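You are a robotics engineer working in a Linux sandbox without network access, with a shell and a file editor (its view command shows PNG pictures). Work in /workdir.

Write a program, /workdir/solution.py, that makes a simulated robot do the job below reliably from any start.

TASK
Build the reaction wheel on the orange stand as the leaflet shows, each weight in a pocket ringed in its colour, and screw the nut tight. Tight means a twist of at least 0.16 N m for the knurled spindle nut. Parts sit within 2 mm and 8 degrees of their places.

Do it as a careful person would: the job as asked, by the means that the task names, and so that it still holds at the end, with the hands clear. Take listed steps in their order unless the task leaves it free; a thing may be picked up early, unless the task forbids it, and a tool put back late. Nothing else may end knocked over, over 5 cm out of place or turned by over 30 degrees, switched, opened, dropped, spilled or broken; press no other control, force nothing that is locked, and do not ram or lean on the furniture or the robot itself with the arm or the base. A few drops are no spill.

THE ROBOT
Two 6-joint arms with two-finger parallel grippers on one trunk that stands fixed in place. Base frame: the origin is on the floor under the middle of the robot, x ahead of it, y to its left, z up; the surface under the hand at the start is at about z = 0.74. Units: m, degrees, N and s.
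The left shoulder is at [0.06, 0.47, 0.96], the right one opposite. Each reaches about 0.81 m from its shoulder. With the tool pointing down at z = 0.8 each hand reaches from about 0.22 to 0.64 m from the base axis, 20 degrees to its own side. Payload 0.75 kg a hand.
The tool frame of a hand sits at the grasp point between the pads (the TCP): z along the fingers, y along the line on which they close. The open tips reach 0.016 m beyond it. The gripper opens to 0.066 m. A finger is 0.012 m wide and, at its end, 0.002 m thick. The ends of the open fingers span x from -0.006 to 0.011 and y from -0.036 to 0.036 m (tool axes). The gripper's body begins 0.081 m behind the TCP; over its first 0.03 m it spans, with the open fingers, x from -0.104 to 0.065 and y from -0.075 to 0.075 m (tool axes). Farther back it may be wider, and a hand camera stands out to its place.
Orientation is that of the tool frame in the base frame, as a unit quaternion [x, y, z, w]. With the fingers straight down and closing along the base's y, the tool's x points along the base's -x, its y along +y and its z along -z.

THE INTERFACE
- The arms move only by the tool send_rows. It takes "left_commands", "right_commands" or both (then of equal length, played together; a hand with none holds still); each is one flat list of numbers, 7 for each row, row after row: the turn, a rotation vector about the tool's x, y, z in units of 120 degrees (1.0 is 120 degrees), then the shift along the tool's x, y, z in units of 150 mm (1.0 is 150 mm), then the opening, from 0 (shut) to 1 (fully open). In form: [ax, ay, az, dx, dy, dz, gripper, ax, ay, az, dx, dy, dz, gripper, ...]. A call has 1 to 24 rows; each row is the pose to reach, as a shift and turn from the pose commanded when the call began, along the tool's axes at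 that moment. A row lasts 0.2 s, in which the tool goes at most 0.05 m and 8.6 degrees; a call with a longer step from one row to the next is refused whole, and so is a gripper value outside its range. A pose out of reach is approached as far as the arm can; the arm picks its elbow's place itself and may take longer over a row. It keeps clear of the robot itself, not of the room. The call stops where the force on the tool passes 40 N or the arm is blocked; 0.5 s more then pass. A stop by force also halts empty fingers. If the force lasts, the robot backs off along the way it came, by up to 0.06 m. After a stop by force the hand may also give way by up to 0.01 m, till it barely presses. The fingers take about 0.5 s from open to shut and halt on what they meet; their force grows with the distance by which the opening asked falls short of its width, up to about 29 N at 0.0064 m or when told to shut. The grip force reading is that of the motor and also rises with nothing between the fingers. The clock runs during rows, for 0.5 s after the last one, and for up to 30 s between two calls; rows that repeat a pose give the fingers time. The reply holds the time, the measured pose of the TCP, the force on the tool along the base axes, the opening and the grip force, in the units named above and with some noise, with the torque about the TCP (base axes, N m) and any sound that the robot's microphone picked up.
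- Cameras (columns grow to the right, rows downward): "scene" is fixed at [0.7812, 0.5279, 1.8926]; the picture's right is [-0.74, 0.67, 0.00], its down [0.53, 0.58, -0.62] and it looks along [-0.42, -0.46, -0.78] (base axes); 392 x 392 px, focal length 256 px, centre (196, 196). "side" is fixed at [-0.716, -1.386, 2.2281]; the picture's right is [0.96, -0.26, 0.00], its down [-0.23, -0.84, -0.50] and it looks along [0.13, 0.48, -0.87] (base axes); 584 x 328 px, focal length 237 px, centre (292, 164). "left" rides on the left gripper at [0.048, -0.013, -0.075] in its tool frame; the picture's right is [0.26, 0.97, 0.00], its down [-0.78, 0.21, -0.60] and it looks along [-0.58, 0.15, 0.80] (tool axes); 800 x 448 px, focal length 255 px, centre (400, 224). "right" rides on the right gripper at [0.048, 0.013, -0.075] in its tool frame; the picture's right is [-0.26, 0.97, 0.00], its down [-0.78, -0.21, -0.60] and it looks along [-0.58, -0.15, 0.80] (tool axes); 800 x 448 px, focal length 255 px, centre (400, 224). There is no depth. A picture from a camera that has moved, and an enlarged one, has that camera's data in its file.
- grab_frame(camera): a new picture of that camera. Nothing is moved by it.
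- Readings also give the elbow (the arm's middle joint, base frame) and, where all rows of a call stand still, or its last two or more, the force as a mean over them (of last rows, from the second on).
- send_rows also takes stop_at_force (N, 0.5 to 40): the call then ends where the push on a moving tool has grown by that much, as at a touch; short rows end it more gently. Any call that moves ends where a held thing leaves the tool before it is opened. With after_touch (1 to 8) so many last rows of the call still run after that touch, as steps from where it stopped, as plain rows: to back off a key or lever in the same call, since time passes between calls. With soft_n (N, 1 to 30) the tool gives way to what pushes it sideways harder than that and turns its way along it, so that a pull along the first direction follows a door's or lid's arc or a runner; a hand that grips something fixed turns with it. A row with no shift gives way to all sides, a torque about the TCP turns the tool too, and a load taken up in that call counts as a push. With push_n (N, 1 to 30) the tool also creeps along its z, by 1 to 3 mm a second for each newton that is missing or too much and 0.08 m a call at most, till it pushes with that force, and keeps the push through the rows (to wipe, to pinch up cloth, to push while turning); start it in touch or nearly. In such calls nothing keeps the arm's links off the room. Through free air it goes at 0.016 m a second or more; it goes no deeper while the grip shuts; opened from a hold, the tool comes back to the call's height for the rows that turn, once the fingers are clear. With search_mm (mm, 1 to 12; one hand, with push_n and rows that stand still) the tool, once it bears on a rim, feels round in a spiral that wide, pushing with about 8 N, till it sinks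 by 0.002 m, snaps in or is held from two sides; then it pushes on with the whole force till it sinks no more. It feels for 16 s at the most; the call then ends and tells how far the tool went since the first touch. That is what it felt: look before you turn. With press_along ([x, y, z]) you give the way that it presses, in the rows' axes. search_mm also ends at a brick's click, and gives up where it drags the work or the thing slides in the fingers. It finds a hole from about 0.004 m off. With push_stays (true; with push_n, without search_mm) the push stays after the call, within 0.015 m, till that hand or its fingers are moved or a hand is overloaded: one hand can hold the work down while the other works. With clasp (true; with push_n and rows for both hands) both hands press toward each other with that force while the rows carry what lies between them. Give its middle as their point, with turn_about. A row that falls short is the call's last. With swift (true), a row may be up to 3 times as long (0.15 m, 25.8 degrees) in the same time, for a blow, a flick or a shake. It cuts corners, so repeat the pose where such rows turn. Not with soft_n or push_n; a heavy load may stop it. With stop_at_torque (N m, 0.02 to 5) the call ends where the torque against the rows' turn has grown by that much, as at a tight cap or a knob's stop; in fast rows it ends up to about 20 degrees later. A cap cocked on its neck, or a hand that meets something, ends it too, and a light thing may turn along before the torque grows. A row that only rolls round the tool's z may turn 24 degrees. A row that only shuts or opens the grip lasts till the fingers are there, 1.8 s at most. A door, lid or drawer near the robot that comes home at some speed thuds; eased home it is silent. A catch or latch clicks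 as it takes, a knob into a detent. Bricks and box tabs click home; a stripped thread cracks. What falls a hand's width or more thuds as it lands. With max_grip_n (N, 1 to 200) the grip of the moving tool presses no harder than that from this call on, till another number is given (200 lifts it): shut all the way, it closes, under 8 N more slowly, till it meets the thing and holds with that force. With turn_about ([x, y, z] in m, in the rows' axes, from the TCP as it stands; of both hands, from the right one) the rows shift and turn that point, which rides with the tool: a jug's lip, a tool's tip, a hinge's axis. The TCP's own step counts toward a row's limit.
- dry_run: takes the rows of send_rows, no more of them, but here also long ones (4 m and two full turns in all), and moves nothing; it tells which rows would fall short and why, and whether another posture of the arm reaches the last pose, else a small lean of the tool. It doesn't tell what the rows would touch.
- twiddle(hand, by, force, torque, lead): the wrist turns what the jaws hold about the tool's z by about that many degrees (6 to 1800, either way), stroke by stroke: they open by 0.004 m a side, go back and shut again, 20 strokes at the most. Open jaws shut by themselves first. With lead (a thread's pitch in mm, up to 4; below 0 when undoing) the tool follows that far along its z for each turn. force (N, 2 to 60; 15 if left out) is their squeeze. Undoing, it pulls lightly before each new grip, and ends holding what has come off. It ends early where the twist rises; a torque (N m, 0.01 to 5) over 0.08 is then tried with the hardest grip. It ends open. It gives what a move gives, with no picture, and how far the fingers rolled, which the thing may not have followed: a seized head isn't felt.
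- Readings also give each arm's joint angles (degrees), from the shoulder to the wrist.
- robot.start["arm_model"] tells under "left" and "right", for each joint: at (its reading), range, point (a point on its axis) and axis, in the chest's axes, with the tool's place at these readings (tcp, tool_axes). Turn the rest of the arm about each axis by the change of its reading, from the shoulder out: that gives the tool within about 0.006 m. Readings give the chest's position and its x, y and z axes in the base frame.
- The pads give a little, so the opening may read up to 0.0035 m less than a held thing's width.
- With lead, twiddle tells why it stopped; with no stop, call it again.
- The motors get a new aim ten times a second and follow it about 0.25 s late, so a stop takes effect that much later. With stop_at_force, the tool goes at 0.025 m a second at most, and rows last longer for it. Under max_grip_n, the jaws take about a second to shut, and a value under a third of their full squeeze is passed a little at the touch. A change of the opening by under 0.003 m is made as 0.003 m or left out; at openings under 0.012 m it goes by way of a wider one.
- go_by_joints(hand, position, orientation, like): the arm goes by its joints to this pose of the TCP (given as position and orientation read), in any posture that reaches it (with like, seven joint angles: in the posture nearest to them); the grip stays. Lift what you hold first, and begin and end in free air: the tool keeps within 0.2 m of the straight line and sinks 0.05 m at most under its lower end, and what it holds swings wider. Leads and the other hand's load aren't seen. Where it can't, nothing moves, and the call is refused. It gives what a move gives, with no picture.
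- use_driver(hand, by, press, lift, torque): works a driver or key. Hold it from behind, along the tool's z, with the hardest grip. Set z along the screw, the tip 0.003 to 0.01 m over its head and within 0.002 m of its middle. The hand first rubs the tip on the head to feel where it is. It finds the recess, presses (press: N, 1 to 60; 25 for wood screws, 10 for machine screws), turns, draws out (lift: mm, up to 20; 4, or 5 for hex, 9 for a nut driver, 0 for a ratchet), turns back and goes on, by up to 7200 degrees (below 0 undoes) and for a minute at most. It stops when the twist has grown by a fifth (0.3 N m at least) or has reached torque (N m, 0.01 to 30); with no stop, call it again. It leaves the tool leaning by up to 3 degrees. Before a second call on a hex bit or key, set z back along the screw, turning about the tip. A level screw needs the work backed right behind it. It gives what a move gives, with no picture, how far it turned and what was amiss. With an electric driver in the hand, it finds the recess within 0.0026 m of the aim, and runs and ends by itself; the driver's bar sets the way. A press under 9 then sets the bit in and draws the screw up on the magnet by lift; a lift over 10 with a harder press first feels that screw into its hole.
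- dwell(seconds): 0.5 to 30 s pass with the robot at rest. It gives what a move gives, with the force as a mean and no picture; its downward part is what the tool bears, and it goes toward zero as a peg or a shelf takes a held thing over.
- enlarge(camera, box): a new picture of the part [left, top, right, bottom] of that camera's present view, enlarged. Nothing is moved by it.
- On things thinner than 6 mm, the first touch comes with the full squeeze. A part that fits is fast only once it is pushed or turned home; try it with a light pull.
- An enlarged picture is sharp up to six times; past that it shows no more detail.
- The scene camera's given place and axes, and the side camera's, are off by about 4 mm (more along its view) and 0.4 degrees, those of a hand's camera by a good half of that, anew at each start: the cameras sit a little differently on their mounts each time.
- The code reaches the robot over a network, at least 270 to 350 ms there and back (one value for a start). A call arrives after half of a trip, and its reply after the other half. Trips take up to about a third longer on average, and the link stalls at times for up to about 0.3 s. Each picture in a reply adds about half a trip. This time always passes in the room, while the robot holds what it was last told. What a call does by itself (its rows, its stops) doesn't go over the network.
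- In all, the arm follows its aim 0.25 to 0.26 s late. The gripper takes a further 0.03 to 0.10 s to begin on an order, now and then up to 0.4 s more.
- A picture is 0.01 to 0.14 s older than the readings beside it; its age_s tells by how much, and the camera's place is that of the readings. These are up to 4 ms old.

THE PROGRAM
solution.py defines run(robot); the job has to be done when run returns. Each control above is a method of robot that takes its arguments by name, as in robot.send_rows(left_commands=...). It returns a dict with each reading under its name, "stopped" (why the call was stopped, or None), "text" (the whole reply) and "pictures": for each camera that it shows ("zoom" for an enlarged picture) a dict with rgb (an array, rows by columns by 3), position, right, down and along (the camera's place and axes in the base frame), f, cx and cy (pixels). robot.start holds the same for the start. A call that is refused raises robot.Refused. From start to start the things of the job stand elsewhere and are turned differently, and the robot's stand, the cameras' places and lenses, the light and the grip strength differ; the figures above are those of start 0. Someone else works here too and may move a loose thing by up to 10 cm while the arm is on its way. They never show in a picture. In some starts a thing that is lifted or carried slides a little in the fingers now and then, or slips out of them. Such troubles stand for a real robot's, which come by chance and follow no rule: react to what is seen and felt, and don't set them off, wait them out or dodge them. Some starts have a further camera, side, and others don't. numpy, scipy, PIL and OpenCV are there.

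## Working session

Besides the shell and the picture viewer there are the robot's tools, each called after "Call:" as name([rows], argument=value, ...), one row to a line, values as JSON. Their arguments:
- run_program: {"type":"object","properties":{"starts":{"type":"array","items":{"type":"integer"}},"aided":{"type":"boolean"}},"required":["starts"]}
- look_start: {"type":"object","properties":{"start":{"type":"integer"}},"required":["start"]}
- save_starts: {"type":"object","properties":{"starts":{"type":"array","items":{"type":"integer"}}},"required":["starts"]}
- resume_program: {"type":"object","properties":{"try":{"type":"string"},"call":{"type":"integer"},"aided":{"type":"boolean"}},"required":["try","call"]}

Start 0 reads:
time: 0.0
left_position: [0.3554, 0.22, 1.0713]
left_orientation: [0.002, 1.0, 0.004, -0.005]
left_ft_force: [0.6, 0.5, -0.5]
left_wrist_torque: [-0.03, 0.01, -0.01]
left_finger_gap: 0.066
left_grip_force: 0.1
left_joint angles: [40.3, 6.0, 0.0, 80.4, 0.0, 94.5, 40.0]
left_elbow: [0.129, 0.412, 1.2521]
right_position: [0.3338, -0.112, 1.0181]
right_orientation: [-0.002, 1.0, -0.006, -0.005]
right_ft_force: [0.7, -0.4, 0.4]
right_wrist_torque: [0.01, 0.0, 0.0]
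right_finger_gap: 0.066
right_grip_force: 0.1
right_joint angles: [52.6, 19.0, 0.0, 72.2, 0.0, 89.7, 52.3]
right_elbow: [0.154, -0.3479, 1.2239]
chest position: [-0.0001, 0.0002, 0.96]
chest axes: [[1.0, 0.0, 0.0], [0.0, 1.0, 0.0], [0.0, 0.0, 1.0]]
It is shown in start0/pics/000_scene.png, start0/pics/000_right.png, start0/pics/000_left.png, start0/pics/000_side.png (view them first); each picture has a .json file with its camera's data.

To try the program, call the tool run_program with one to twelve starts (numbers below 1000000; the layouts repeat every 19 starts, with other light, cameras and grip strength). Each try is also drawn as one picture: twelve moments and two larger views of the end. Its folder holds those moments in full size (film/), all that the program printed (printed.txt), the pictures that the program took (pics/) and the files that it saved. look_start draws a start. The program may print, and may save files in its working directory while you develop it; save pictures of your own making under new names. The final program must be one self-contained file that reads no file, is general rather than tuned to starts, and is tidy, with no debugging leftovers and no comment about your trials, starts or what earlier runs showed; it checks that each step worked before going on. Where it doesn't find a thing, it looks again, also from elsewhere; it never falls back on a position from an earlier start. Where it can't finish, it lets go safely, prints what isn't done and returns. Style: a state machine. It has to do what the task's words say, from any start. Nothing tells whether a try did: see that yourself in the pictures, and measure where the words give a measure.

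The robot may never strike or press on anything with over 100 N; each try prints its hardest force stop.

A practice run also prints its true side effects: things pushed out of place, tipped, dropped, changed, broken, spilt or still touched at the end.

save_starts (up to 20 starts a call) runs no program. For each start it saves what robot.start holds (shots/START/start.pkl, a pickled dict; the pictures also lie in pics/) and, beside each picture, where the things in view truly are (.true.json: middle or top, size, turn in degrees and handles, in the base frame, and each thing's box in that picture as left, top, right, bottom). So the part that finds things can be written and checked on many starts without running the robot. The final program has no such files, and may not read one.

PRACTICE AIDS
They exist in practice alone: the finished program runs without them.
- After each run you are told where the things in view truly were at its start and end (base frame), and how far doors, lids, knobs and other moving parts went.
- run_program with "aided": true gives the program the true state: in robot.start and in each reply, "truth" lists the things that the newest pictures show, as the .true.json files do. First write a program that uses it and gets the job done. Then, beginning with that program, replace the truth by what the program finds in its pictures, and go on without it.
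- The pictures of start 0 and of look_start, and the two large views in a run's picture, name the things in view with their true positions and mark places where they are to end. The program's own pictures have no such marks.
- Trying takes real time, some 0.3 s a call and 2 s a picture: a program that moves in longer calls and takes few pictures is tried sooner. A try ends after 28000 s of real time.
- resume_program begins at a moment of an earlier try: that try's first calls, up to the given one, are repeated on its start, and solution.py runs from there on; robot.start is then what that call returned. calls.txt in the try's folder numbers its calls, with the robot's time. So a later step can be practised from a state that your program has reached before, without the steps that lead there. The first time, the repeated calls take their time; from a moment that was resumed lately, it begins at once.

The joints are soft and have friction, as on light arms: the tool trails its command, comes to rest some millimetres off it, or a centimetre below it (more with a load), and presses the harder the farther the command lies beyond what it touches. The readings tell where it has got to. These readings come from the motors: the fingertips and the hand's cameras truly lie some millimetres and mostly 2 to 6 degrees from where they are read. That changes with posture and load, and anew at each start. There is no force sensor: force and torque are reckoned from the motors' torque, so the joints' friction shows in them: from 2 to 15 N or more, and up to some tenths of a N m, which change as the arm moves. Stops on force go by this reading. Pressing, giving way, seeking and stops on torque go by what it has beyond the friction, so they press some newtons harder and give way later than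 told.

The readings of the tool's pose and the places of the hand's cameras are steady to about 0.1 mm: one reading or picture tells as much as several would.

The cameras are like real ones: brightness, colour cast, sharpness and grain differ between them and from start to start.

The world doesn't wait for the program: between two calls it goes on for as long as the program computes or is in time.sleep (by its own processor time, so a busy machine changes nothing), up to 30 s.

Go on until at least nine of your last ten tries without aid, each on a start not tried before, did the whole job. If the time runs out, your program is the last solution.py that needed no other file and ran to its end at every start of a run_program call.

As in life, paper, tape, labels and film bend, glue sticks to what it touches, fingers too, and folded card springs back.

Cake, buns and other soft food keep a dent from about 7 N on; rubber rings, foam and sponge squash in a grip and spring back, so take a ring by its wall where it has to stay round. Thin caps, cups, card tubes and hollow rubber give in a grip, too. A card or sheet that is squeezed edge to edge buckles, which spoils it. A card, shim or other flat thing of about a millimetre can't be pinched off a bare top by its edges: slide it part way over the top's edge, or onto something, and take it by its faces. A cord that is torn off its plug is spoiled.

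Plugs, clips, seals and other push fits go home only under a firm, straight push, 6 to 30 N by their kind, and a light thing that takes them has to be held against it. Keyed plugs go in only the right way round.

```bash
cd /workdir; ls -laR . | head -50; cat start0/pics/*.json; nproc; free -g; python3 --version
```

```text
.:
total 16
drwxr-xr-x  4 agent agent 4096 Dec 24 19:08 .
drwxr-xr-x 22 root  root  4096 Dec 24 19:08 ..
drwxr-xr-x  2 agent agent 4096 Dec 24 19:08 pics
drwxr-xr-x  3 agent agent 4096 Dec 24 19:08 start0

./pics:
total 8
drwxr-xr-x 2 agent agent 4096 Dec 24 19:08 .
drwxr-xr-x 4 agent agent 4096 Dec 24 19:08 ..

./start0:
total 12
drwxr-xr-x 3 agent agent 4096 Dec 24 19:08 .
drwxr-xr-x 4 agent agent 4096 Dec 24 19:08 ..
drwxr-xr-x 2 agent agent 4096 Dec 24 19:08 pics

./start0/pics:
total 1584
drwxr-xr-x 2 agent agent   4096 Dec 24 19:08 .
drwxr-xr-x 3 agent agent   4096 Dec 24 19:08 ..
-rw-r--r-- 1 agent agent    198 Jan  1  1970 000_left.json
-rw-r--r-- 1 agent agent 523057 Jan  1  1970 000_left.png
-rw-r--r-- 1 agent agent    196 Jan  1  1970 000_right.json
-rw-r--r-- 1 agent agent 523137 Jan  1  1970 000_right.png
-rw-r--r-- 1 agent agent    195 Jan  1  1970 000_scene.json
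-rw-r--r-- 1 agent agent 259117 Jan  1  1970 000_scene.png
-rw-r--r-- 1 agent agent    198 Jan  1  1970 000_side.json
-rw-r--r-- 1 agent agent 285168 Jan  1  1970 000_side.png
{"position": [0.3085, 0.2065, 1.1466], "right": [-0.2536, 0.9672, 0.0112], "down": [0.7818, 0.1981, 0.5912], "along": [0.5696, 0.1587, -0.8064], "f": 254.7, "cx": 400.0, "cy": 224.0, "age_s": 0.039}{"position": [0.2868, -0.098, 1.0932], "right": [0.2522, 0.9676, -0.0148], "down": [0.782, -0.1948, 0.5921], "along": [0.57, -0.1609, -0.8057], "f": 254.7, "cx": 400.0, "cy": 224.0, "age_s": 0.03}{"position": [0.7812, 0.5279, 1.8926], "right": [-0.7399, 0.6727, 0.0], "down": [0.5255, 0.5779, -0.6244], "along": [-0.42, -0.462, -0.7811], "f": 256.5, "cx": 196.0, "cy": 196.0, "age_s": 0.022}{"position": [-0.716, -1.386, 2.2281], "right": [0.9643, -0.2647, 0.0], "down": [-0.2298, -0.8373, -0.4961], "along": [0.1313, 0.4784, -0.8683], "f": 236.7, "cx": 292.0, "cy": 164.0, "age_s": 0.018}2
               total        used        free      shared  buff/cache   available
Mem:               3           0           3           0           0           3
Swap:              0           0           0
Python 3.13.15
```

View /workdir/start0/pics/000_scene.png

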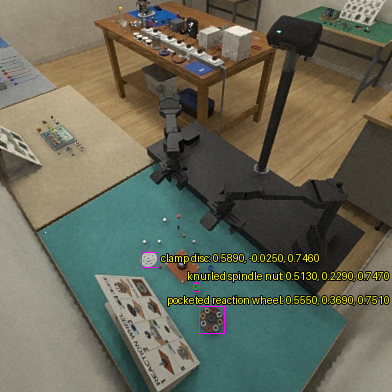

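View /workdir/start0/pics/000_right.png

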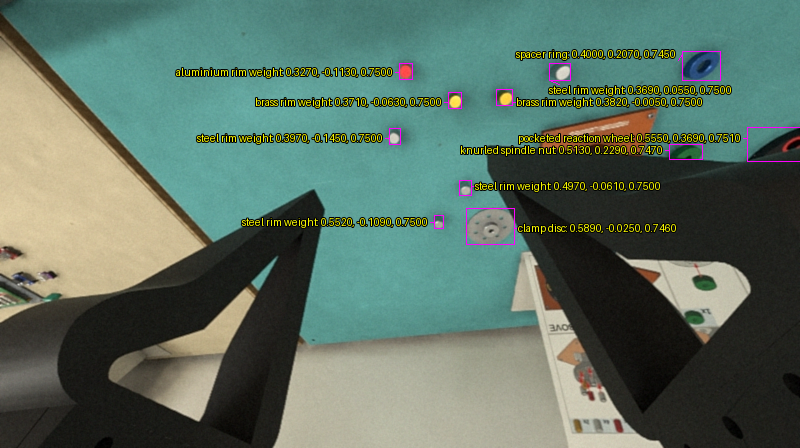

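View /workdir/start0/pics/000_left.png

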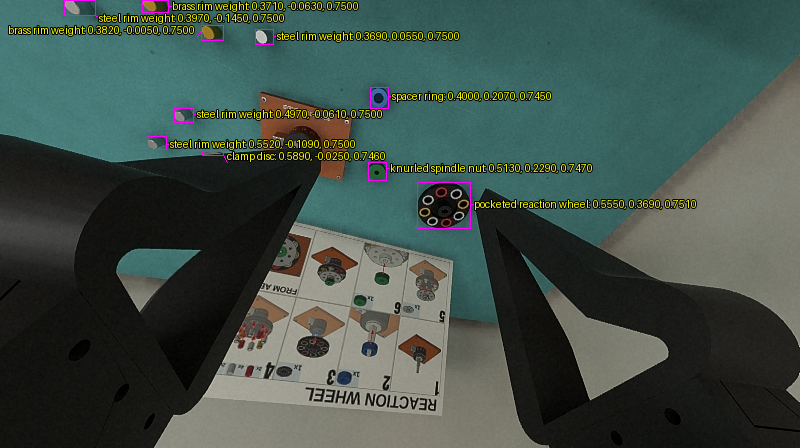

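View /workdir/start0/pics/000_side.png

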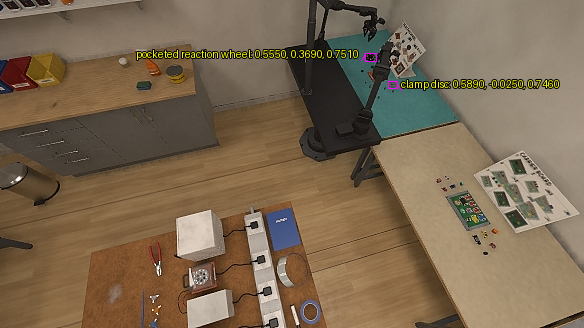

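Call:
save_starts(starts=[0,1,2,3,4,5,6,7,8,9,10,11,12,13,14,15,16,17,18])

```text
shots/0: start.pkl, pics/000_scene.true.json, pics/000_right.true.json, pics/000_left.true.json, pics/000_side.true.json
shots/1: start.pkl, pics/000_scene.true.json, pics/000_right.true.json, pics/000_left.true.json, pics/000_side.true.json
shots/2: start.pkl, pics/000_scene.true.json, pics/000_right.true.json, pics/000_left.true.json, pics/000_side.true.json
shots/3: start.pkl, pics/000_scene.true.json, pics/000_right.true.json, pics/000_left.true.json, pics/000_side.true.json
shots/4: start.pkl, pics/000_scene.true.json, pics/000_right.true.json, pics/000_left.true.json, pics/000_side.true.json
shots/5: start.pkl, pics/000_scene.true.json, pics/000_right.true.json, pics/000_left.true.json, pics/000_side.true.json
shots/6: start.pkl, pics/000_scene.true.json, pics/000_right.true.json, pics/000_left.true.json, pics/000_side.true.json
shots/7: start.pkl, pics/000_scene.true.json, pics/000_right.true.json, pics/000_left.true.json, pics/000_side.true.json
shots/8: start.pkl, pics/000_scene.true.json, pics/000_right.true.json, pics/000_left.true.json, pics/000_side.true.json
shots/9: start.pkl, pics/000_scene.true.json, pics/000_right.true.json, pics/000_left.true.json, pics/000_side.true.json
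shots/10: start.pkl, pics/000_scene.true.json, pics/000_right.true.json, pics/000_left.true.json, pics/000_side.true.json
shots/11: start.pkl, pics/000_scene.true.json, pics/000_right.true.json, pics/000_left.true.json, pics/000_side.true.json
shots/12: start.pkl, pics/000_scene.true.json, pics/000_right.true.json, pics/000_left.true.json, pics/000_side.true.json
shots/13: start.pkl, pics/000_scene.true.json, pics/000_right.true.json, pics/000_left.true.json, pics/000_side.true.json
shots/14: start.pkl, pics/000_scene.true.json, pics/000_right.true.json, pics/000_left.true.json, pics/000_side.true.json
shots/15: start.pkl, pics/000_scene.true.json, pics/000_right.true.json, pics/000_left.true.json, pics/000_side.true.json
shots/16: start.pkl, pics/000_scene.true.json, pics/000_right.true.json, pics/000_left.true.json, pics/000_side.true.json
shots/17: start.pkl, pics/000_scene.true.json, pics/000_right.true.json, pics/000_left.true.json, pics/000_side.true.json
shots/18: start.pkl, pics/000_scene.true.json, pics/000_right.true.json, pics/000_left.true.json, pics/000_side.true.json
```

```bash
cd /workdir; ls -R shots | head -40; python3 -c "import cv2, scipy, numpy; print(cv2.__version__, scipy.__version__, numpy.__version__)"; pip list 2>/dev/null
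```

```text
shots:
0
1
10
11
12
13
14
15
16
17
18
2
3
4
5
6
7
8
9

shots/0:
pics
start.pkl

shots/0/pics:
000_left.json
000_left.png
000_left.true.json
000_right.json
000_right.png
000_right.true.json
000_scene.json
000_scene.png
000_scene.true.json
000_side.json
000_side.png
000_side.true.json

shots/1:
4.12.0 1.16.1 2.3.5
```

```bash
cd /workdir; cat shots/0/pics/000_left.true.json; echo; cat shots/0/pics/000_scene.true.json; echo; python3 -c "
import pickle
d=pickle.load(open('shots/0/start.pkl','rb'))
for k,v in d.items():
    if k=='pictures':
        for c,p in v.items(): print(c,{a:(b.shape if hasattr(b,'shape') and a=='rgb' else b) for a,b in p.items()})
    else: print(k,':',v)
"
```

```text
{"time_s": 0.0, "things": [{"name": "spacer ring", "centre": [0.4, 0.207, 0.745], "size": [0.026, 0.026, 0.01], "yaw": -93.0, "tilt": 0, "foot_top_z": [0.74, 0.75], "box": [370, 87, 388, 108]}, {"name": "pocketed reaction wheel", "centre": [0.555, 0.369, 0.751], "size": [0.099, 0.099, 0.023], "yaw": -61.0, "tilt": 0, "foot_top_z": [0.74, 0.763], "box": [417, 182, 470, 228]}, {"name": "brass rim weight", "centre": [0.371, -0.063, 0.75], "size": [0.014, 0.014, 0.02], "yaw": -86.0, "tilt": 0, "foot_top_z": [0.74, 0.76], "box": [142, 0, 168, 12]}, {"name": "steel rim weight", "centre": [0.369, 0.055, 0.75], "size": [0.014, 0.014, 0.02], "yaw": -113.0, "tilt": 0, "foot_top_z": [0.74, 0.76], "box": [255, 29, 273, 44]}, {"name": "aluminium rim weight", "centre": [0.327, -0.113, 0.75], "size": [0.014, 0.014, 0.02], "yaw": -63.0, "tilt": 0, "foot_top_z": [0.74, 0.76]}, {"name": "steel rim weight", "centre": [0.552, -0.109, 0.75], "size": [0.014, 0.014, 0.02], "yaw": -74.0, "tilt": 0, "foot_top_z": [0.74, 0.76], "box": [147, 136, 166, 149]}, {"name": "brass rim weight", "centre": [0.382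, -0.005, 0.75], "size": [0.014, 0.014, 0.02], "yaw": -55.0, "tilt": 0, "foot_top_z": [0.74, 0.76], "box": [201, 25, 223, 40]}, {"name": "steel rim weight", "centre": [0.397, -0.145, 0.75], "size": [0.014, 0.014, 0.02], "yaw": -106.0, "tilt": 0, "foot_top_z": [0.74, 0.76], "box": [64, 0, 95, 15]}, {"name": "steel rim weight", "centre": [0.497, -0.061, 0.75], "size": [0.014, 0.014, 0.02], "yaw": -85.0, "tilt": 0, "foot_top_z": [0.74, 0.76], "box": [174, 108, 193, 122]}, {"name": "clamp disc", "centre": [0.589, -0.025, 0.746], "size": [0.078, 0.078, 0.013], "yaw": -84.0, "tilt": 0, "foot_top_z": [0.74, 0.753], "box": [202, 151, 223, 155]}, {"name": "knurled spindle nut", "centre": [0.513, 0.229, 0.747], "size": [0.03, 0.03, 0.015], "yaw": -57.0, "tilt": 0, "foot_top_z": [0.74, 0.755], "box": [368, 162, 386, 180]}]}
{"time_s": 0.0, "things": [{"name": "spacer ring", "centre": [0.4, 0.207, 0.745], "size": [0.026, 0.026, 0.01], "yaw": -93.0, "tilt": 0, "foot_top_z": [0.74, 0.75]}, {"name": "pocketed reaction wheel", "centre": [0.555, 0.369, 0.751], "size": [0.099, 0.099, 0.023], "yaw": -61.0, "tilt": 0, "foot_top_z": [0.74, 0.763], "box": [199, 306, 224, 333]}, {"name": "brass rim weight", "centre": [0.371, -0.063, 0.75], "size": [0.014, 0.014, 0.02], "yaw": -86.0, "tilt": 0, "foot_top_z": [0.74, 0.76]}, {"name": "steel rim weight", "centre": [0.369, 0.055, 0.75], "size": [0.014, 0.014, 0.02], "yaw": -113.0, "tilt": 0, "foot_top_z": [0.74, 0.76]}, {"name": "aluminium rim weight", "centre": [0.327, -0.113, 0.75], "size": [0.014, 0.014, 0.02], "yaw": -63.0, "tilt": 0, "foot_top_z": [0.74, 0.76]}, {"name": "steel rim weight", "centre": [0.552, -0.109, 0.75], "size": [0.014, 0.014, 0.02], "yaw": -74.0, "tilt": 0, "foot_top_z": [0.74, 0.76]}, {"name": "brass rim weight", "centre":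 [0.382, -0.005, 0.75], "size": [0.014, 0.014, 0.02], "yaw": -55.0, "tilt": 0, "foot_top_z": [0.74, 0.76]}, {"name": "steel rim weight", "centre": [0.397, -0.145, 0.75], "size": [0.014, 0.014, 0.02], "yaw": -106.0, "tilt": 0, "foot_top_z": [0.74, 0.76]}, {"name": "steel rim weight", "centre": [0.497, -0.061, 0.75], "size": [0.014, 0.014, 0.02], "yaw": -85.0, "tilt": 0, "foot_top_z": [0.74, 0.76]}, {"name": "clamp disc", "centre": [0.589, -0.025, 0.746], "size": [0.078, 0.078, 0.013], "yaw": -84.0, "tilt": 0, "foot_top_z": [0.74, 0.753], "box": [141, 252, 157, 267]}, {"name": "knurled spindle nut", "centre": [0.513, 0.229, 0.747], "size": [0.03, 0.03, 0.015], "yaw": -57.0, "tilt": 0, "foot_top_z": [0.74, 0.755], "box": [193, 283, 199, 291]}]}
stopped : None
text : time: 0.0
left_position: [0.3554, 0.22, 1.0713]
left_orientation: [0.002, 1.0, 0.004, -0.005]
left_ft_force: [0.6, 0.5, -0.5]
left_wrist_torque: [-0.03, 0.01, -0.01]
left_finger_gap: 0.066
left_grip_force: 0.1
left_joint angles: [40.3, 6.0, 0.0, 80.4, 0.0, 94.5, 40.0]
left_elbow: [0.129, 0.412, 1.2521]
right_position: [0.3338, -0.112, 1.0181]
right_orientation: [-0.002, 1.0, -0.006, -0.005]
right_ft_force: [0.7, -0.4, 0.4]
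right_wrist_torque: [0.01, 0.0, 0.0]
right_finger_gap: 0.066
right_grip_force: 0.1
right_joint angles: [52.6, 19.0, 0.0, 72.2, 0.0, 89.7, 52.3]
right_elbow: [0.154, -0.3479, 1.2239]
chest position: [-0.0001, 0.0002, 0.96]
chest axes: [[1.0, 0.0, 0.0], [0.0, 1.0, 0.0], [0.0, 0.0, 1.0]]
time : 0.0
left_position : [0.3554, 0.22, 1.0713]
left_orientation : [0.002, 1.0, 0.004, -0.005]
left_ft_force : [0.6, 0.5, -0.5]
left_wrist_torque : [-0.03, 0.01, -0.01]
left_finger_gap : 0.066
left_grip_force : 0.1
left_joint angles : [40.3, 6.0, 0.0, 80.4, 0.0, 94.5, 40.0]
left_elbow : [0.129, 0.412, 1.2521]
right_position : [0.3338, -0.112, 1.0181]
right_orientation : [-0.002, 1.0, -0.006, -0.005]
right_ft_force : [0.7, -0.4, 0.4]
right_wrist_torque : [0.01, 0.0, 0.0]
right_finger_gap : 0.066
right_grip_force : 0.1
right_joint angles : [52.6, 19.0, 0.0, 72.2, 0.0, 89.7, 52.3]
right_elbow : [0.154, -0.3479, 1.2239]
chest position : [-0.0001, 0.0002, 0.96]
chest axes : [[1.0, 0.0, 0.0], [0.0, 1.0, 0.0], [0.0, 0.0, 1.0]]
scene {'position': array([0.7812, 0.5279, 1.8926]), 'right': array([-0.7399,  0.6727,  0.    ]), 'down': array([ 0.5255,  0.5779, -0.6244]), 'along': array([-0.42  , -0.462 , -0.7811]), 'f': 256.5, 'cx': 196.0, 'cy': 196.0, 'age_s': 0.022, 'rgb': (392, 392, 3)}
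right {'position': array([ 0.2868, -0.098 ,  1.0932]), 'right': array([ 0.2522,  0.9676, -0.0148]), 'down': array([ 0.782 , -0.1948,  0.5921]), 'along': array([ 0.57  , -0.1609, -0.8057]), 'f': 254.7, 'cx': 400.0, 'cy': 224.0, 'age_s': 0.03, 'rgb': (448, 800, 3)}
left {'position': array([0.3085, 0.2065, 1.1466]), 'right': array([-0.2536,  0.9672,  0.0112]), 'down': array([0.7818, 0.1981, 0.5912]), 'along': array([ 0.5696,  0.1587, -0.8064]), 'f': 254.7, 'cx': 400.0, 'cy': 224.0, 'age_s': 0.039, 'rgb': (448, 800, 3)}
side {'position': array([-0.716 , -1.386 ,  2.2281]), 'right': array([ 0.9643, -0.2647,  0.    ]), 'down': array([-0.2298, -0.8373, -0.4961]), 'along': array([ 0.1313,  0.4784, -0.8683]), 'f': 236.7, 'cx': 292.0, 'cy': 164.0, 'age_s': 0.018, 'rgb': (328, 584, 3)}
arm_model : {'left': {'at': [40.27, 5.97, 0.0, 80.39, -0.02, 94.45, 40.05], 'range': [[-175.0, 175.0], [-104.0, 70.0], [0.0, 0.0], [2.0, 178.0], [-175.0, 175.0], [-105.0, 126.0], [-175.0, 175.0]], 'point': [[0.06, 0.47, -0.048], [0.06, 0.47, 0.0], [0.06, 0.47, 0.0], [0.129, 0.4115, 0.2922], [0.2813, 0.2825, 0.3048], [0.3575, 0.218, 0.3112], [0.3563, 0.219, 0.2064]], 'axis': [[0.0, 0.0, -1.0], [0.6464, 0.763, 0.0], [0.0, 0.0, 0.0], [0.6464, 0.763, 0.0], [-0.7615, 0.6451, -0.0634], [0.6464, 0.763, 0.0004], [0.0106, -0.0096, 0.9999]], 'slides': [False, False, False, False, False, False, False], 'tcp': [0.3554, 0.2199, 0.1115], 'tool_axes': [[-0.9999, 0.0031, 0.0098], [0.0032, 1.0, 0.0095], [-0.0098, 0.0096, -0.9999]]}, 'right': {'at': [52.56, 19.03, 0.0, 72.18, 0.03, 89.73, 52.33], 'range': [[-175.0, 175.0], [-104.0, 70.0], [0.0, 0.0], [2.0, 178.0], [-175.0, 175.0], [-105.0, 126.0], [-175.0, 175.0]], 'point': [[0.06, -0.47, -0.0481], [0.06, -0.47, 0.0], [0.06, -0.47, 0.0], [0.1537, -0.3476, 0.2642], [0.2752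, -0.1889, 0.26], [0.336, -0.1095, 0.2579], [0.3349, -0.1108, 0.1531]], 'axis': [[0.0, 0.0, 1.0], [-0.794, 0.6079, 0.0], [0.0, 0.0, 0.0], [-0.794, 0.6079, 0.0], [0.6078, 0.7938, -0.0211], [-0.794, 0.6079, 0.0006], [-0.0104, -0.0127, -0.9999]], 'slides': [False, False, False, False, False, False, False], 'tcp': [0.334, -0.112, 0.0582], 'tool_axes': [[-0.9999, -0.0032, 0.0096], [-0.0033, 0.9999, -0.0126], [-0.0096, -0.0127, -0.9999]]}}
```

```bash
cd /workdir; python3 -c "
import pickle,json,glob
import numpy as np
for s in range(19):
    d=pickle.load(open(f'shots/{s}/start.pkl','rb'))
    t=json.load(open(f'shots/{s}/pics/000_scene.true.json'))
    print('==',s,d['left_position'],d['right_position'],list(d['pictures']), d['pictures']['scene']['position'], d['pictures']['scene']['f'],d['pictures']['left']['f'],d['pictures']['right']['f'],d['pictures']['left']['rgb'].shape,d['pictures']['scene']['rgb'].shape, d['chest position'])
    for th in t['things']: print('   ',th['name'],th['centre'],th['size'],th['yaw'],[k for k in th if k not in ('name','centre','size','yaw','tilt','foot_top_z','box')])
"
```

```text
== 0 [0.3554, 0.22, 1.0713] [0.3338, -0.112, 1.0181] ['scene', 'right', 'left', 'side'] [0.7812 0.5279 1.8926] 256.5 254.7 254.7 (448, 800, 3) (392, 392, 3) [-0.0001, 0.0002, 0.96]
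    spacer ring [0.4, 0.207, 0.745] [0.026, 0.026, 0.01] -93.0 []
    pocketed reaction wheel [0.555, 0.369, 0.751] [0.099, 0.099, 0.023] -61.0 []
    brass rim weight [0.371, -0.063, 0.75] [0.014, 0.014, 0.02] -86.0 []
    steel rim weight [0.369, 0.055, 0.75] [0.014, 0.014, 0.02] -113.0 []
    aluminium rim weight [0.327, -0.113, 0.75] [0.014, 0.014, 0.02] -63.0 []
    steel rim weight [0.552, -0.109, 0.75] [0.014, 0.014, 0.02] -74.0 []
    brass rim weight [0.382, -0.005, 0.75] [0.014, 0.014, 0.02] -55.0 []
    steel rim weight [0.397, -0.145, 0.75] [0.014, 0.014, 0.02] -106.0 []
    steel rim weight [0.497, -0.061, 0.75] [0.014, 0.014, 0.02] -85.0 []
    clamp disc [0.589, -0.025, 0.746] [0.078, 0.078, 0.013] -84.0 []
    knurled spindle nut [0.513, 0.229, 0.747] [0.03, 0.03, 0.015] -57.0 []
== 1 [0.3534, 0.2218, 1.0277] [0.3314, -0.1201, 1.0401] ['scene', 'right', 'left', 'side'] [-0.5894 -2.4155  2.2399] 405.2 254.7 254.7 (448, 800, 3) (392, 392, 3) [0.0001, 0.0, 0.9599]
    spacer ring [0.322, 0.142, 0.745] [0.026, 0.026, 0.01] -106.0 []
    pocketed reaction wheel [0.574, 0.335, 0.751] [0.099, 0.099, 0.023] -57.0 []
    brass rim weight [0.493, -0.05, 0.75] [0.014, 0.014, 0.02] -103.0 []
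    steel rim weight [0.355, 0.009, 0.75] [0.014, 0.014, 0.02] -57.0 []
    aluminium rim weight [0.33, -0.046, 0.75] [0.014, 0.014, 0.02] -63.0 []
    steel rim weight [0.433, -0.11, 0.75] [0.014, 0.014, 0.02] -55.0 []
    brass rim weight [0.394, -0.056, 0.75] [0.014, 0.014, 0.02] -105.0 []
    steel rim weight [0.398, -0.096, 0.75] [0.014, 0.014, 0.02] -88.0 []
    steel rim weight [0.322, -0.002, 0.75] [0.014, 0.014, 0.02] -90.0 []
    clamp disc [0.602, -0.067, 0.746] [0.078, 0.078, 0.013] -54.0 []
    knurled spindle nut [0.615, 0.122, 0.747] [0.03, 0.03, 0.015] -89.0 []
== 2 [0.3543, 0.2214, 1.0532] [0.3456, -0.0688, 0.9904] ['scene', 'right', 'left', 'side'] [ 0.463  -1.5011  1.9835] 210.9 254.7 254.7 (448, 800, 3) (392, 392, 3) [0.0001, 0.0002, 0.96]
    spacer ring [0.385, 0.199, 0.745] [0.026, 0.026, 0.01] -86.0 []
    pocketed reaction wheel [0.565, 0.341, 0.751] [0.099, 0.099, 0.023] -38.0 []
    brass rim weight [0.399, 0.042, 0.75] [0.014, 0.014, 0.02] -60.0 []
    steel rim weight [0.54, 0.008, 0.75] [0.014, 0.014, 0.02] -87.0 []
    aluminium rim weight [0.338, -0.079, 0.75] [0.014, 0.014, 0.02] -116.0 []
    steel rim weight [0.503, -0.071, 0.75] [0.014, 0.014, 0.02] -117.0 []
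    brass rim weight [0.371, -0.099, 0.75] [0.014, 0.014, 0.02] -103.0 []
    steel rim weight [0.388, -0.134, 0.75] [0.014, 0.014, 0.02] -122.0 []
    aluminium rim weight [0.576, -0.003, 0.75] [0.014, 0.014, 0.02] -116.0 []
    clamp disc [0.587, -0.112, 0.746] [0.078, 0.078, 0.013] -101.0 []
    knurled spindle nut [0.6, 0.153, 0.747] [0.03, 0.03, 0.015] -94.0 []
== 3 [0.3329, 0.2525, 1.1153] [0.3416, -0.0846, 1.0171] ['scene', 'right', 'left', 'side'] [-0.4356 -1.8233  1.7958] 241.9 254.7 254.7 (448, 800, 3) (392, 392, 3) [0.0, 0.0, 0.9601]
    spacer ring [0.4, 0.159, 0.745] [0.026, 0.026, 0.01] -94.0 []
    pocketed reaction wheel [0.557, 0.341, 0.751] [0.099, 0.099, 0.023] -68.0 []
    brass rim weight [0.602, -0.006, 0.75] [0.014, 0.014, 0.02] -104.0 []
    steel rim weight [0.343, 0.092, 0.75] [0.014, 0.014, 0.02] -115.0 []
    aluminium rim weight [0.378, -0.114, 0.75] [0.014, 0.014, 0.02] -53.0 []
    brass rim weight [0.319, -0.05, 0.75] [0.014, 0.014, 0.02] -66.0 []
    steel rim weight [0.415, -0.125, 0.75] [0.014, 0.014, 0.02] -105.0 []
    aluminium rim weight [0.452, -0.032, 0.75] [0.014, 0.014, 0.02] -62.0 []
    steel rim weight [0.376, 0.018, 0.75] [0.014, 0.014, 0.02] -110.0 []
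    clamp disc [0.621, -0.092, 0.746] [0.078, 0.078, 0.013] -84.0 []
    knurled spindle nut [0.607, 0.19, 0.747] [0.03, 0.03, 0.015] -87.0 []
== 4 [0.2647, 0.1167, 1.0811] [0.3242, -0.1396, 1.0546] ['scene', 'right', 'left', 'side'] [-1.0176 -1.5668  1.84  ] 291.7 254.7 254.7 (448, 800, 3) (392, 392, 3) [0.0, -0.0001, 0.9601]
    spacer ring [0.334, 0.138, 0.745] [0.026, 0.026, 0.01] -73.0 []
    pocketed reaction wheel [0.536, 0.373, 0.751] [0.099, 0.099, 0.023] -54.0 []
    brass rim weight [0.402, -0.024, 0.75] [0.014, 0.014, 0.02] -83.0 []
    steel rim weight [0.507, -0.058, 0.75] [0.014, 0.014, 0.02] -58.0 []
    aluminium rim weight [0.496, -0.149, 0.75] [0.014, 0.014, 0.02] -83.0 []
    steel rim weight [0.394, 0.011, 0.75] [0.014, 0.014, 0.02] -59.0 []
    brass rim weight [0.366, -0.048, 0.75] [0.014, 0.014, 0.02] -80.0 []
    steel rim weight [0.553, -0.189, 0.75] [0.014, 0.014, 0.02] -98.0 []
    aluminium rim weight [0.583, 0.103, 0.75] [0.014, 0.014, 0.02] -105.0 []
    steel rim weight [0.455, -0.036, 0.75] [0.014, 0.014, 0.02] -67.0 []
    clamp disc [0.577, -0.059, 0.746] [0.078, 0.078, 0.013] -85.0 []
    knurled spindle nut [0.559, 0.26, 0.747] [0.03, 0.03, 0.015] -112.0 []
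== 5 [0.2968, 0.192, 1.1101] [0.3417, -0.0829, 0.991] ['scene', 'right', 'left', 'side'] [ 0.718  -1.043   2.1617] 207.1 254.7 254.7 (448, 800, 3) (392, 392, 3) [0.0001, -0.0, 0.96]
    spacer ring [0.402, 0.204, 0.745] [0.026, 0.026, 0.01] -114.0 []
    pocketed reaction wheel [0.433, 0.337, 0.751] [0.099, 0.099, 0.023] -55.0 []
    brass rim weight [0.539, -0.067, 0.75] [0.014, 0.014, 0.02] -120.0 []
    steel rim weight [0.551, -0.013, 0.75] [0.014, 0.014, 0.02] -97.0 []
    aluminium rim weight [0.445, -0.169, 0.75] [0.014, 0.014, 0.02] -118.0 []
    steel rim weight [0.391, 0.022, 0.75] [0.014, 0.014, 0.02] -108.0 []
    brass rim weight [0.329, -0.023, 0.75] [0.014, 0.014, 0.02] -82.0 []
    steel rim weight [0.382, -0.15, 0.75] [0.014, 0.014, 0.02] -69.0 []
    aluminium rim weight [0.591, 0.112, 0.75] [0.014, 0.014, 0.02] -96.0 []
    steel rim weight [0.504, -0.103, 0.75] [0.014, 0.014, 0.02] -61.0 []
    clamp disc [0.621, 0.016, 0.746] [0.078, 0.078, 0.013] -90.0 []
    knurled spindle nut [0.568, 0.284, 0.747] [0.03, 0.03, 0.015] -93.0 []
== 6 [0.3131, 0.1646, 1.0756] [0.2847, -0.0469, 1.0466] ['scene', 'right', 'left', 'side'] [-0.0458 -1.5385  2.1432] 220.1 254.7 254.7 (448, 800, 3) (392, 392, 3) [0.0, -0.0001, 0.9601]
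    spacer ring [0.354, 0.202, 0.745] [0.026, 0.026, 0.01] -98.0 []
    pocketed reaction wheel [0.581, 0.353, 0.751] [0.099, 0.099, 0.023] -62.0 []
    brass rim weight [0.482, -0.045, 0.75] [0.014, 0.014, 0.02] -89.0 []
    steel rim weight [0.399, 0.054, 0.75] [0.014, 0.014, 0.02] -77.0 []
    aluminium rim weight [0.509, -0.149, 0.75] [0.014, 0.014, 0.02] -64.0 []
    steel rim weight [0.386, -0.097, 0.75] [0.014, 0.014, 0.02] -106.0 []
    brass rim weight [0.414, -0.053, 0.75] [0.014, 0.014, 0.02] -73.0 []
    steel rim weight [0.441, -0.094, 0.75] [0.014, 0.014, 0.02] -116.0 []
    aluminium rim weight [0.473, 0.017, 0.75] [0.014, 0.014, 0.02] -97.0 []
    steel rim weight [0.434, 0.006, 0.75] [0.014, 0.014, 0.02] -79.0 []
    clamp disc [0.584, -0.1, 0.746] [0.078, 0.078, 0.013] -102.0 []
    knurled spindle nut [0.572, 0.201, 0.747] [0.03, 0.03, 0.015] -61.0 []
== 7 [0.4112, 0.2981, 1.0343] [0.3406, -0.0904, 1.0401] ['scene', 'right', 'left', 'side'] [ 0.7529 -0.97    2.1341] 209.6 254.7 254.7 (448, 800, 3) (392, 392, 3) [-0.0001, -0.0002, 0.9601]
    spacer ring [0.511, 0.235, 0.745] [0.026, 0.026, 0.01] -71.0 []
    pocketed reaction wheel [0.471, 0.338, 0.751] [0.099, 0.099, 0.023] -76.0 []
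    brass rim weight [0.405, -0.003, 0.75] [0.014, 0.014, 0.02] -119.0 []
    steel rim weight [0.544, -0.043, 0.75] [0.014, 0.014, 0.02] -98.0 []
    aluminium rim weight [0.554, -0.169, 0.75] [0.014, 0.014, 0.02] -105.0 []
    steel rim weight [0.5, -0.103, 0.75] [0.014, 0.014, 0.02] -89.0 []
    brass rim weight [0.353, -0.061, 0.75] [0.014, 0.014, 0.02] -60.0 []
    steel rim weight [0.507, -0.195, 0.75] [0.014, 0.014, 0.02] -100.0 []
    aluminium rim weight [0.37, 0.09, 0.75] [0.014, 0.014, 0.02] -61.0 []
    steel rim weight [0.393, 0.055, 0.75] [0.014, 0.014, 0.02] -90.0 []
    clamp disc [0.607, -0.089, 0.746] [0.078, 0.078, 0.013] -90.0 []
== 8 [0.3486, 0.2302, 1.0564] [0.2807, -0.0638, 1.0534] ['scene', 'right', 'left', 'side'] [ 0.0102 -1.8018  1.8598] 222.3 254.7 254.7 (448, 800, 3) (392, 392, 3) [-0.0, 0.0, 0.96]
    spacer ring [0.364, 0.142, 0.745] [0.026, 0.026, 0.01] -110.0 []
    pocketed reaction wheel [0.45, 0.333, 0.751] [0.099, 0.099, 0.023] -66.0 []
    brass rim weight [0.586, 0.039, 0.75] [0.014, 0.014, 0.02] -60.0 []
    steel rim weight [0.486, -0.048, 0.75] [0.014, 0.014, 0.02] -73.0 []
    aluminium rim weight [0.476, -0.175, 0.75] [0.014, 0.014, 0.02] -91.0 []
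    steel rim weight [0.362, 0.034, 0.75] [0.014, 0.014, 0.02] -88.0 []
    brass rim weight [0.577, 0.004, 0.75] [0.014, 0.014, 0.02] -98.0 []
    steel rim weight [0.492, -0.118, 0.75] [0.014, 0.014, 0.02] -112.0 []
    aluminium rim weight [0.436, -0.021, 0.75] [0.014, 0.014, 0.02] -111.0 []
    steel rim weight [0.347, -0.009, 0.75] [0.014, 0.014, 0.02] -84.0 []
    clamp disc [0.599, -0.084, 0.746] [0.078, 0.078, 0.013] -55.0 []
    knurled spindle nut [0.566, 0.214, 0.747] [0.03, 0.03, 0.015] -106.0 []
== 9 [0.3174, 0.1544, 1.0554] [0.3352, -0.1077, 0.9911] ['scene', 'right', 'left', 'side'] [-0.283  -1.7791  1.8967] 223.9 254.7 254.7 (448, 800, 3) (392, 392, 3) [-0.0001, -0.0001, 0.9598]
    spacer ring [0.401, 0.195, 0.745] [0.026, 0.026, 0.01] -58.0 []
    pocketed reaction wheel [0.474, 0.363, 0.751] [0.099, 0.099, 0.023] -54.0 []
    brass rim weight [0.483, -0.046, 0.75] [0.014, 0.014, 0.02] -104.0 []
    steel rim weight [0.4, 0.04, 0.75] [0.014, 0.014, 0.02] -96.0 []
    aluminium rim weight [0.349, -0.05, 0.75] [0.014, 0.014, 0.02] -86.0 []
    steel rim weight [0.454, -0.112, 0.75] [0.014, 0.014, 0.02] -104.0 []
    brass rim weight [0.401, -0.095, 0.75] [0.014, 0.014, 0.02] -119.0 []
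    steel rim weight [0.585, -0.147, 0.75] [0.014, 0.014, 0.02] -116.0 []
    aluminium rim weight [0.623, 0.067, 0.75] [0.014, 0.014, 0.02] -117.0 []
    steel rim weight [0.357, 0.023, 0.75] [0.014, 0.014, 0.02] -112.0 []
    clamp disc [0.602, -0.042, 0.746] [0.078, 0.078, 0.013] -63.0 []
    knurled spindle nut [0.676, 0.171, 0.747] [0.03, 0.03, 0.015] -72.0 []
== 10 [0.2618, 0.1225, 1.0863] [0.3323, -0.1174, 1.0325] ['scene', 'right', 'left', 'side'] [-1.2965  0.5898  2.3404] 274.8 254.7 254.7 (448, 800, 3) (392, 392, 3) [0.0001, 0.0001, 0.9601]
    spacer ring [0.55, 0.251, 0.745] [0.026, 0.026, 0.01] -118.0 []
    pocketed reaction wheel [0.568, 0.368, 0.751] [0.099, 0.099, 0.023] -86.0 []
    brass rim weight [0.402, 0.042, 0.75] [0.014, 0.014, 0.02] -88.0 []
    steel rim weight [0.37, 0.019, 0.75] [0.014, 0.014, 0.02] -64.0 []
    aluminium rim weight [0.413, -0.169, 0.75] [0.014, 0.014, 0.02] -116.0 []
    steel rim weight [0.427, -0.095, 0.75] [0.014, 0.014, 0.02] -111.0 []
    brass rim weight [0.378, -0.092, 0.75] [0.014, 0.014, 0.02] -109.0 []
    steel rim weight [0.491, -0.108, 0.75] [0.014, 0.014, 0.02] -65.0 []
    aluminium rim weight [0.444, -0.024, 0.75] [0.014, 0.014, 0.02] -109.0 []
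    steel rim weight [0.533, 0.01, 0.75] [0.014, 0.014, 0.02] -111.0 []
    clamp disc [0.593, -0.115, 0.746] [0.078, 0.078, 0.013] -113.0 []
    knurled spindle nut [0.606, 0.136, 0.747] [0.03, 0.03, 0.015] -117.0 []
== 11 [0.3261, 0.1358, 0.9916] [0.3322, -0.1168, 0.9915] ['scene', 'right', 'left', 'side'] [-0.6491 -1.5195  2.1109] 275.6 254.7 254.7 (448, 800, 3) (392, 392, 3) [-0.0, -0.0, 0.96]
    spacer ring [0.348, 0.186, 0.745] [0.026, 0.026, 0.01] -71.0 []
    pocketed reaction wheel [0.384, 0.327, 0.751] [0.099, 0.099, 0.023] -53.0 []
    brass rim weight [0.627, 0.078, 0.75] [0.014, 0.014, 0.02] -95.0 []
    steel rim weight [0.563, -0.001, 0.75] [0.014, 0.014, 0.02] -92.0 []
    aluminium rim weight [0.437, -0.182, 0.75] [0.014, 0.014, 0.02] -87.0 []
    steel rim weight [0.411, -0.128, 0.75] [0.014, 0.014, 0.02] -58.0 []
    brass rim weight [0.348, -0.106, 0.75] [0.014, 0.014, 0.02] -98.0 []
    steel rim weight [0.495, -0.146, 0.75] [0.014, 0.014, 0.02] -82.0 []
    aluminium rim weight [0.389, 0.065, 0.75] [0.014, 0.014, 0.02] -86.0 []
    steel rim weight [0.318, -0.013, 0.75] [0.014, 0.014, 0.02] -70.0 []
    clamp disc [0.605, -0.105, 0.746] [0.078, 0.078, 0.013] -74.0 []
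    knurled spindle nut [0.519, 0.301, 0.747] [0.03, 0.03, 0.015] -69.0 []
== 12 [0.3736, 0.1846, 1.0185] [0.339, -0.0961, 0.9903] ['scene', 'right', 'left', 'side'] [ 0.8092 -0.0765  2.1653] 282.6 254.7 254.7 (448, 800, 3) (392, 392, 3) [-0.0001, -0.0001, 0.9601]
    spacer ring [0.36, 0.221, 0.745] [0.026, 0.026, 0.01] -64.0 []
    pocketed reaction wheel [0.457, 0.357, 0.751] [0.099, 0.099, 0.023] -55.0 []
    brass rim weight [0.414, 0.046, 0.75] [0.014, 0.014, 0.02] -64.0 []
    steel rim weight [0.36, 0.022, 0.75] [0.014, 0.014, 0.02] -102.0 []
    aluminium rim weight [0.448, -0.114, 0.75] [0.014, 0.014, 0.02] -76.0 []
    steel rim weight [0.406, -0.022, 0.75] [0.014, 0.014, 0.02] -95.0 []
    brass rim weight [0.413, -0.134, 0.75] [0.014, 0.014, 0.02] -113.0 []
    steel rim weight [0.614, -0.015, 0.75] [0.014, 0.014, 0.02] -88.0 []
    aluminium rim weight [0.548, -0.011, 0.75] [0.014, 0.014, 0.02] -106.0 []
    steel rim weight [0.438, -0.012, 0.75] [0.014, 0.014, 0.02] -96.0 []
    clamp disc [0.576, -0.109, 0.746] [0.078, 0.078, 0.013] -87.0 []
    knurled spindle nut [0.518, 0.254, 0.747] [0.03, 0.03, 0.015] -101.0 []
    leaflet [0.766, 0.202, 0.873] [0.42, 0.193, 0.265] -89.0 []
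== 13 [0.2968, 0.1931, 1.1148] [0.2736, -0.0916, 1.0565] ['scene', 'right', 'left', 'side'] [-0.0277 -1.6385  2.0522] 222.3 254.7 254.7 (448, 800, 3) (392, 392, 3) [-0.0, 0.0001, 0.9601]
    spacer ring [0.392, 0.191, 0.745] [0.026, 0.026, 0.01] -82.0 []
    pocketed reaction wheel [0.427, 0.346, 0.751] [0.099, 0.099, 0.023] -23.0 []
    brass rim weight [0.574, 0.017, 0.75] [0.014, 0.014, 0.02] -110.0 []
    steel rim weight [0.385, 0.108, 0.75] [0.014, 0.014, 0.02] -128.0 []
    aluminium rim weight [0.338, -0.044, 0.75] [0.014, 0.014, 0.02] -86.0 []
    steel rim weight [0.511, -0.076, 0.75] [0.014, 0.014, 0.02] -67.0 []
    brass rim weight [0.459, -0.093, 0.75] [0.014, 0.014, 0.02] -121.0 []
    steel rim weight [0.552, -0.024, 0.75] [0.014, 0.014, 0.02] -94.0 []
    aluminium rim weight [0.475, -0.003, 0.75] [0.014, 0.014, 0.02] -88.0 []
    steel rim weight [0.391, 0.033, 0.75] [0.014, 0.014, 0.02] -89.0 []
    clamp disc [0.583, -0.103, 0.746] [0.078, 0.078, 0.013] -83.0 []
    knurled spindle nut [0.587, 0.186, 0.747] [0.03, 0.03, 0.015] -71.0 []
== 14 [0.324, 0.1405, 1.0252] [0.3374, -0.1025, 0.9912] ['scene', 'right', 'left', 'side'] [-0.866  -2.3864  2.1979] 442.1 254.7 254.7 (448, 800, 3) (392, 392, 3) [-0.0, -0.0001, 0.9599]
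    spacer ring [0.375, 0.116, 0.745] [0.026, 0.026, 0.01] -67.0 []
    pocketed reaction wheel [0.498, 0.334, 0.751] [0.099, 0.099, 0.023] -21.0 []
    brass rim weight [0.396, -0.073, 0.75] [0.014, 0.014, 0.02] -118.0 []
    steel rim weight [0.423, -0.007, 0.75] [0.014, 0.014, 0.02] -61.0 []
    aluminium rim weight [0.371, -0.141, 0.75] [0.014, 0.014, 0.02] -103.0 []
    steel rim weight [0.536, -0.107, 0.75] [0.014, 0.014, 0.02] -111.0 []
    brass rim weight [0.418, -0.109, 0.75] [0.014, 0.014, 0.02] -72.0 []
    steel rim weight [0.405, -0.164, 0.75] [0.014, 0.014, 0.02] -65.0 []
    aluminium rim weight [0.605, 0.093, 0.75] [0.014, 0.014, 0.02] -83.0 []
    steel rim weight [0.465, -0.061, 0.75] [0.014, 0.014, 0.02] -79.0 []
    clamp disc [0.609, -0.031, 0.746] [0.078, 0.078, 0.013] -94.0 []
    knurled spindle nut [0.589, 0.196, 0.747] [0.03, 0.03, 0.015] -101.0 []
== 15 [0.3072, 0.1744, 1.0944] [0.3418, -0.0855, 0.991] ['scene', 'right', 'left', 'side'] [-1.2259  0.6577  2.3288] 265.7 254.7 254.7 (448, 800, 3) (392, 392, 3) [-0.0002, -0.0001, 0.9601]
    spacer ring [0.366, 0.127, 0.745] [0.026, 0.026, 0.01] -79.0 []
    pocketed reaction wheel [0.539, 0.349, 0.751] [0.099, 0.099, 0.023] -61.0 []
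    brass rim weight [0.398, -0.005, 0.75] [0.014, 0.014, 0.02] -118.0 []
    steel rim weight [0.393, 0.057, 0.75] [0.014, 0.014, 0.02] -97.0 []
    aluminium rim weight [0.333, -0.149, 0.75] [0.014, 0.014, 0.02] -103.0 []
    steel rim weight [0.603, -0.017, 0.75] [0.014, 0.014, 0.02] -68.0 []
    brass rim weight [0.568, 0.025, 0.75] [0.014, 0.014, 0.02] -110.0 []
    steel rim weight [0.484, -0.143, 0.75] [0.014, 0.014, 0.02] -117.0 []
    aluminium rim weight [0.506, -0.02, 0.75] [0.014, 0.014, 0.02] -106.0 []
    steel rim weight [0.446, -0.061, 0.75] [0.014, 0.014, 0.02] -97.0 []
    clamp disc [0.593, -0.093, 0.746] [0.078, 0.078, 0.013] -71.0 []
    knurled spindle nut [0.541, 0.245, 0.747] [0.03, 0.03, 0.015] -100.0 []
== 16 [0.3689, 0.1946, 1.0296] [0.2821, -0.0556, 1.0438] ['scene', 'right', 'left', 'side'] [ 0.8042 -0.3531  2.2376] 261.2 254.7 254.7 (448, 800, 3) (392, 392, 3) [0.0001, -0.0001, 0.9599]
    spacer ring [0.517, 0.274, 0.745] [0.026, 0.026, 0.01] -60.0 []
    pocketed reaction wheel [0.41, 0.351, 0.751] [0.099, 0.099, 0.023] -78.0 []
    brass rim weight [0.411, 0.001, 0.75] [0.014, 0.014, 0.02] -67.0 []
    steel rim weight [0.444, 0.002, 0.75] [0.014, 0.014, 0.02] -118.0 []
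    aluminium rim weight [0.323, -0.046, 0.75] [0.014, 0.014, 0.02] -61.0 []
    steel rim weight [0.453, -0.105, 0.75] [0.014, 0.014, 0.02] -115.0 []
    brass rim weight [0.35, 0.021, 0.75] [0.014, 0.014, 0.02] -92.0 []
    steel rim weight [0.488, -0.105, 0.75] [0.014, 0.014, 0.02] -79.0 []
    aluminium rim weight [0.432, -0.033, 0.75] [0.014, 0.014, 0.02] -124.0 []
    steel rim weight [0.47, -0.064, 0.75] [0.014, 0.014, 0.02] -63.0 []
    clamp disc [0.589, -0.076, 0.746] [0.078, 0.078, 0.013] -85.0 []
    knurled spindle nut [0.578, 0.24, 0.747] [0.03, 0.03, 0.015] -91.0 []
    leaflet [0.745, 0.218, 0.873] [0.42, 0.193, 0.265] -97.0 []
== 17 [0.3395, 0.2435, 1.063] [0.3329, -0.1157, 0.9914] ['scene', 'right', 'left', 'side'] [-0.3382 -1.7319  1.9444] 230.3 254.7 254.7 (448, 800, 3) (392, 392, 3) [-0.0001, -0.0001, 0.9601]
    spacer ring [0.449, 0.235, 0.745] [0.026, 0.026, 0.01] -63.0 []
    pocketed reaction wheel [0.524, 0.349, 0.751] [0.099, 0.099, 0.023] -90.0 []
    steel rim weight [0.45, 0.003, 0.75] [0.014, 0.014, 0.02] -74.0 []
    aluminium rim weight [0.563, -0.132, 0.75] [0.014, 0.014, 0.02] -122.0 []
    steel rim weight [0.592, -0.044, 0.75] [0.014, 0.014, 0.02] -64.0 []
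    brass rim weight [0.434, -0.108, 0.75] [0.014, 0.014, 0.02] -68.0 []
    steel rim weight [0.499, -0.065, 0.75] [0.014, 0.014, 0.02] -109.0 []
    aluminium rim weight [0.46, -0.042, 0.75] [0.014, 0.014, 0.02] -125.0 []
    steel rim weight [0.384, 0.075, 0.75] [0.014, 0.014, 0.02] -121.0 []
    clamp disc [0.615, 0.027, 0.746] [0.078, 0.078, 0.013] -88.0 []
    knurled spindle nut [0.614, 0.229, 0.747] [0.03, 0.03, 0.015] -63.0 []
== 18 [0.3501, 0.2775, 1.025] [0.3403, -0.0913, 1.0194] ['scene', 'right', 'left', 'side'] [-0.3839 -2.1733  1.9267] 304.0 254.7 254.7 (448, 800, 3) (392, 392, 3) [0.0001, -0.0001, 0.9602]
    spacer ring [0.445, 0.214, 0.745] [0.026, 0.026, 0.01] -80.0 []
    pocketed reaction wheel [0.499, 0.374, 0.751] [0.099, 0.099, 0.023] -56.0 []
    brass rim weight [0.394, 0.076, 0.75] [0.014, 0.014, 0.02] -82.0 []
    steel rim weight [0.368, 0.03, 0.75] [0.014, 0.014, 0.02] -126.0 []
    aluminium rim weight [0.335, -0.13, 0.75] [0.014, 0.014, 0.02] -105.0 []
    steel rim weight [0.516, -0.098, 0.75] [0.014, 0.014, 0.02] -66.0 []
    brass rim weight [0.498, -0.062, 0.75] [0.014, 0.014, 0.02] -62.0 []
    steel rim weight [0.385, -0.14, 0.75] [0.014, 0.014, 0.02] -82.0 []
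    aluminium rim weight [0.476, 0.012, 0.75] [0.014, 0.014, 0.02] -127.0 []
    steel rim weight [0.322, 0.075, 0.75] [0.014, 0.014, 0.02] -99.0 []
    clamp disc [0.642, -0.064, 0.746] [0.078, 0.078, 0.013] -127.0 []
    knurled spindle nut [0.523, 0.26, 0.747] [0.03, 0.03, 0.015] -53.0 []
    leaflet [0.736, 0.259, 0.873] [0.42, 0.193, 0.265] -81.0 []
```

Call:
look_start(start=1)

```text
time: 0.0
left_position: [0.3534, 0.2218, 1.0277]
left_orientation: [0.002, 1.0, 0.004, -0.006]
left_ft_force: [0.0, 0.0, -0.1]
left_wrist_torque: [0.06, 0.01, -0.01]
left_finger_gap: 0.0661
left_grip_force: 0.0
left_joint angles: [40.2, 5.6, 0.0, 89.2, 0.1, 86.1, 40.0]
left_elbow: [0.128, 0.4129, 1.2532]
right_position: [0.3314, -0.1201, 1.0401]
right_orientation: [-0.002, 1.0, -0.005, -0.004]
right_ft_force: [0.3, -0.4, -0.3]
right_wrist_torque: [0.02, 0.05, 0.03]
right_finger_gap: 0.0661
right_grip_force: 0.0
right_joint angles: [52.2, 17.2, 0.0, 70.7, 0.0, 92.8, 52.0]
right_elbow: [0.1489, -0.3549, 1.229]
chest position: [0.0001, 0.0, 0.9599]
chest axes: [[1.0, -0.0002, 0.0], [0.0002, 1.0, 0.0], [0.0, 0.0, 1.0]]
pictures: runs/002_start1/pics/000_scene.png, runs/002_start1/pics/000_right.png, runs/002_start1/pics/000_left.png, runs/002_start1/pics/000_side.png
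```

```bash
cd /workdir; mkdir -p tmp; python3 -c "
from PIL import Image
import numpy as np
for name,ss in (('a',range(0,6)),('b',range(6,12)),('c',range(12,19))):
    ss=list(ss)
    im=Image.new('RGB',(1600+392,448*len(ss)))
    for i,s in enumerate(ss):
        im.paste(Image.open(f'shots/{s}/pics/000_right.png'),(0,448*i))
        im.paste(Image.open(f'shots/{s}/pics/000_left.png'),(800,448*i))
        im.paste(Image.open(f'shots/{s}/pics/000_scene.png'),(1600,448*i))
    im.save(f'tmp/m_{name}.png')
"
```

```text
(no output)
```

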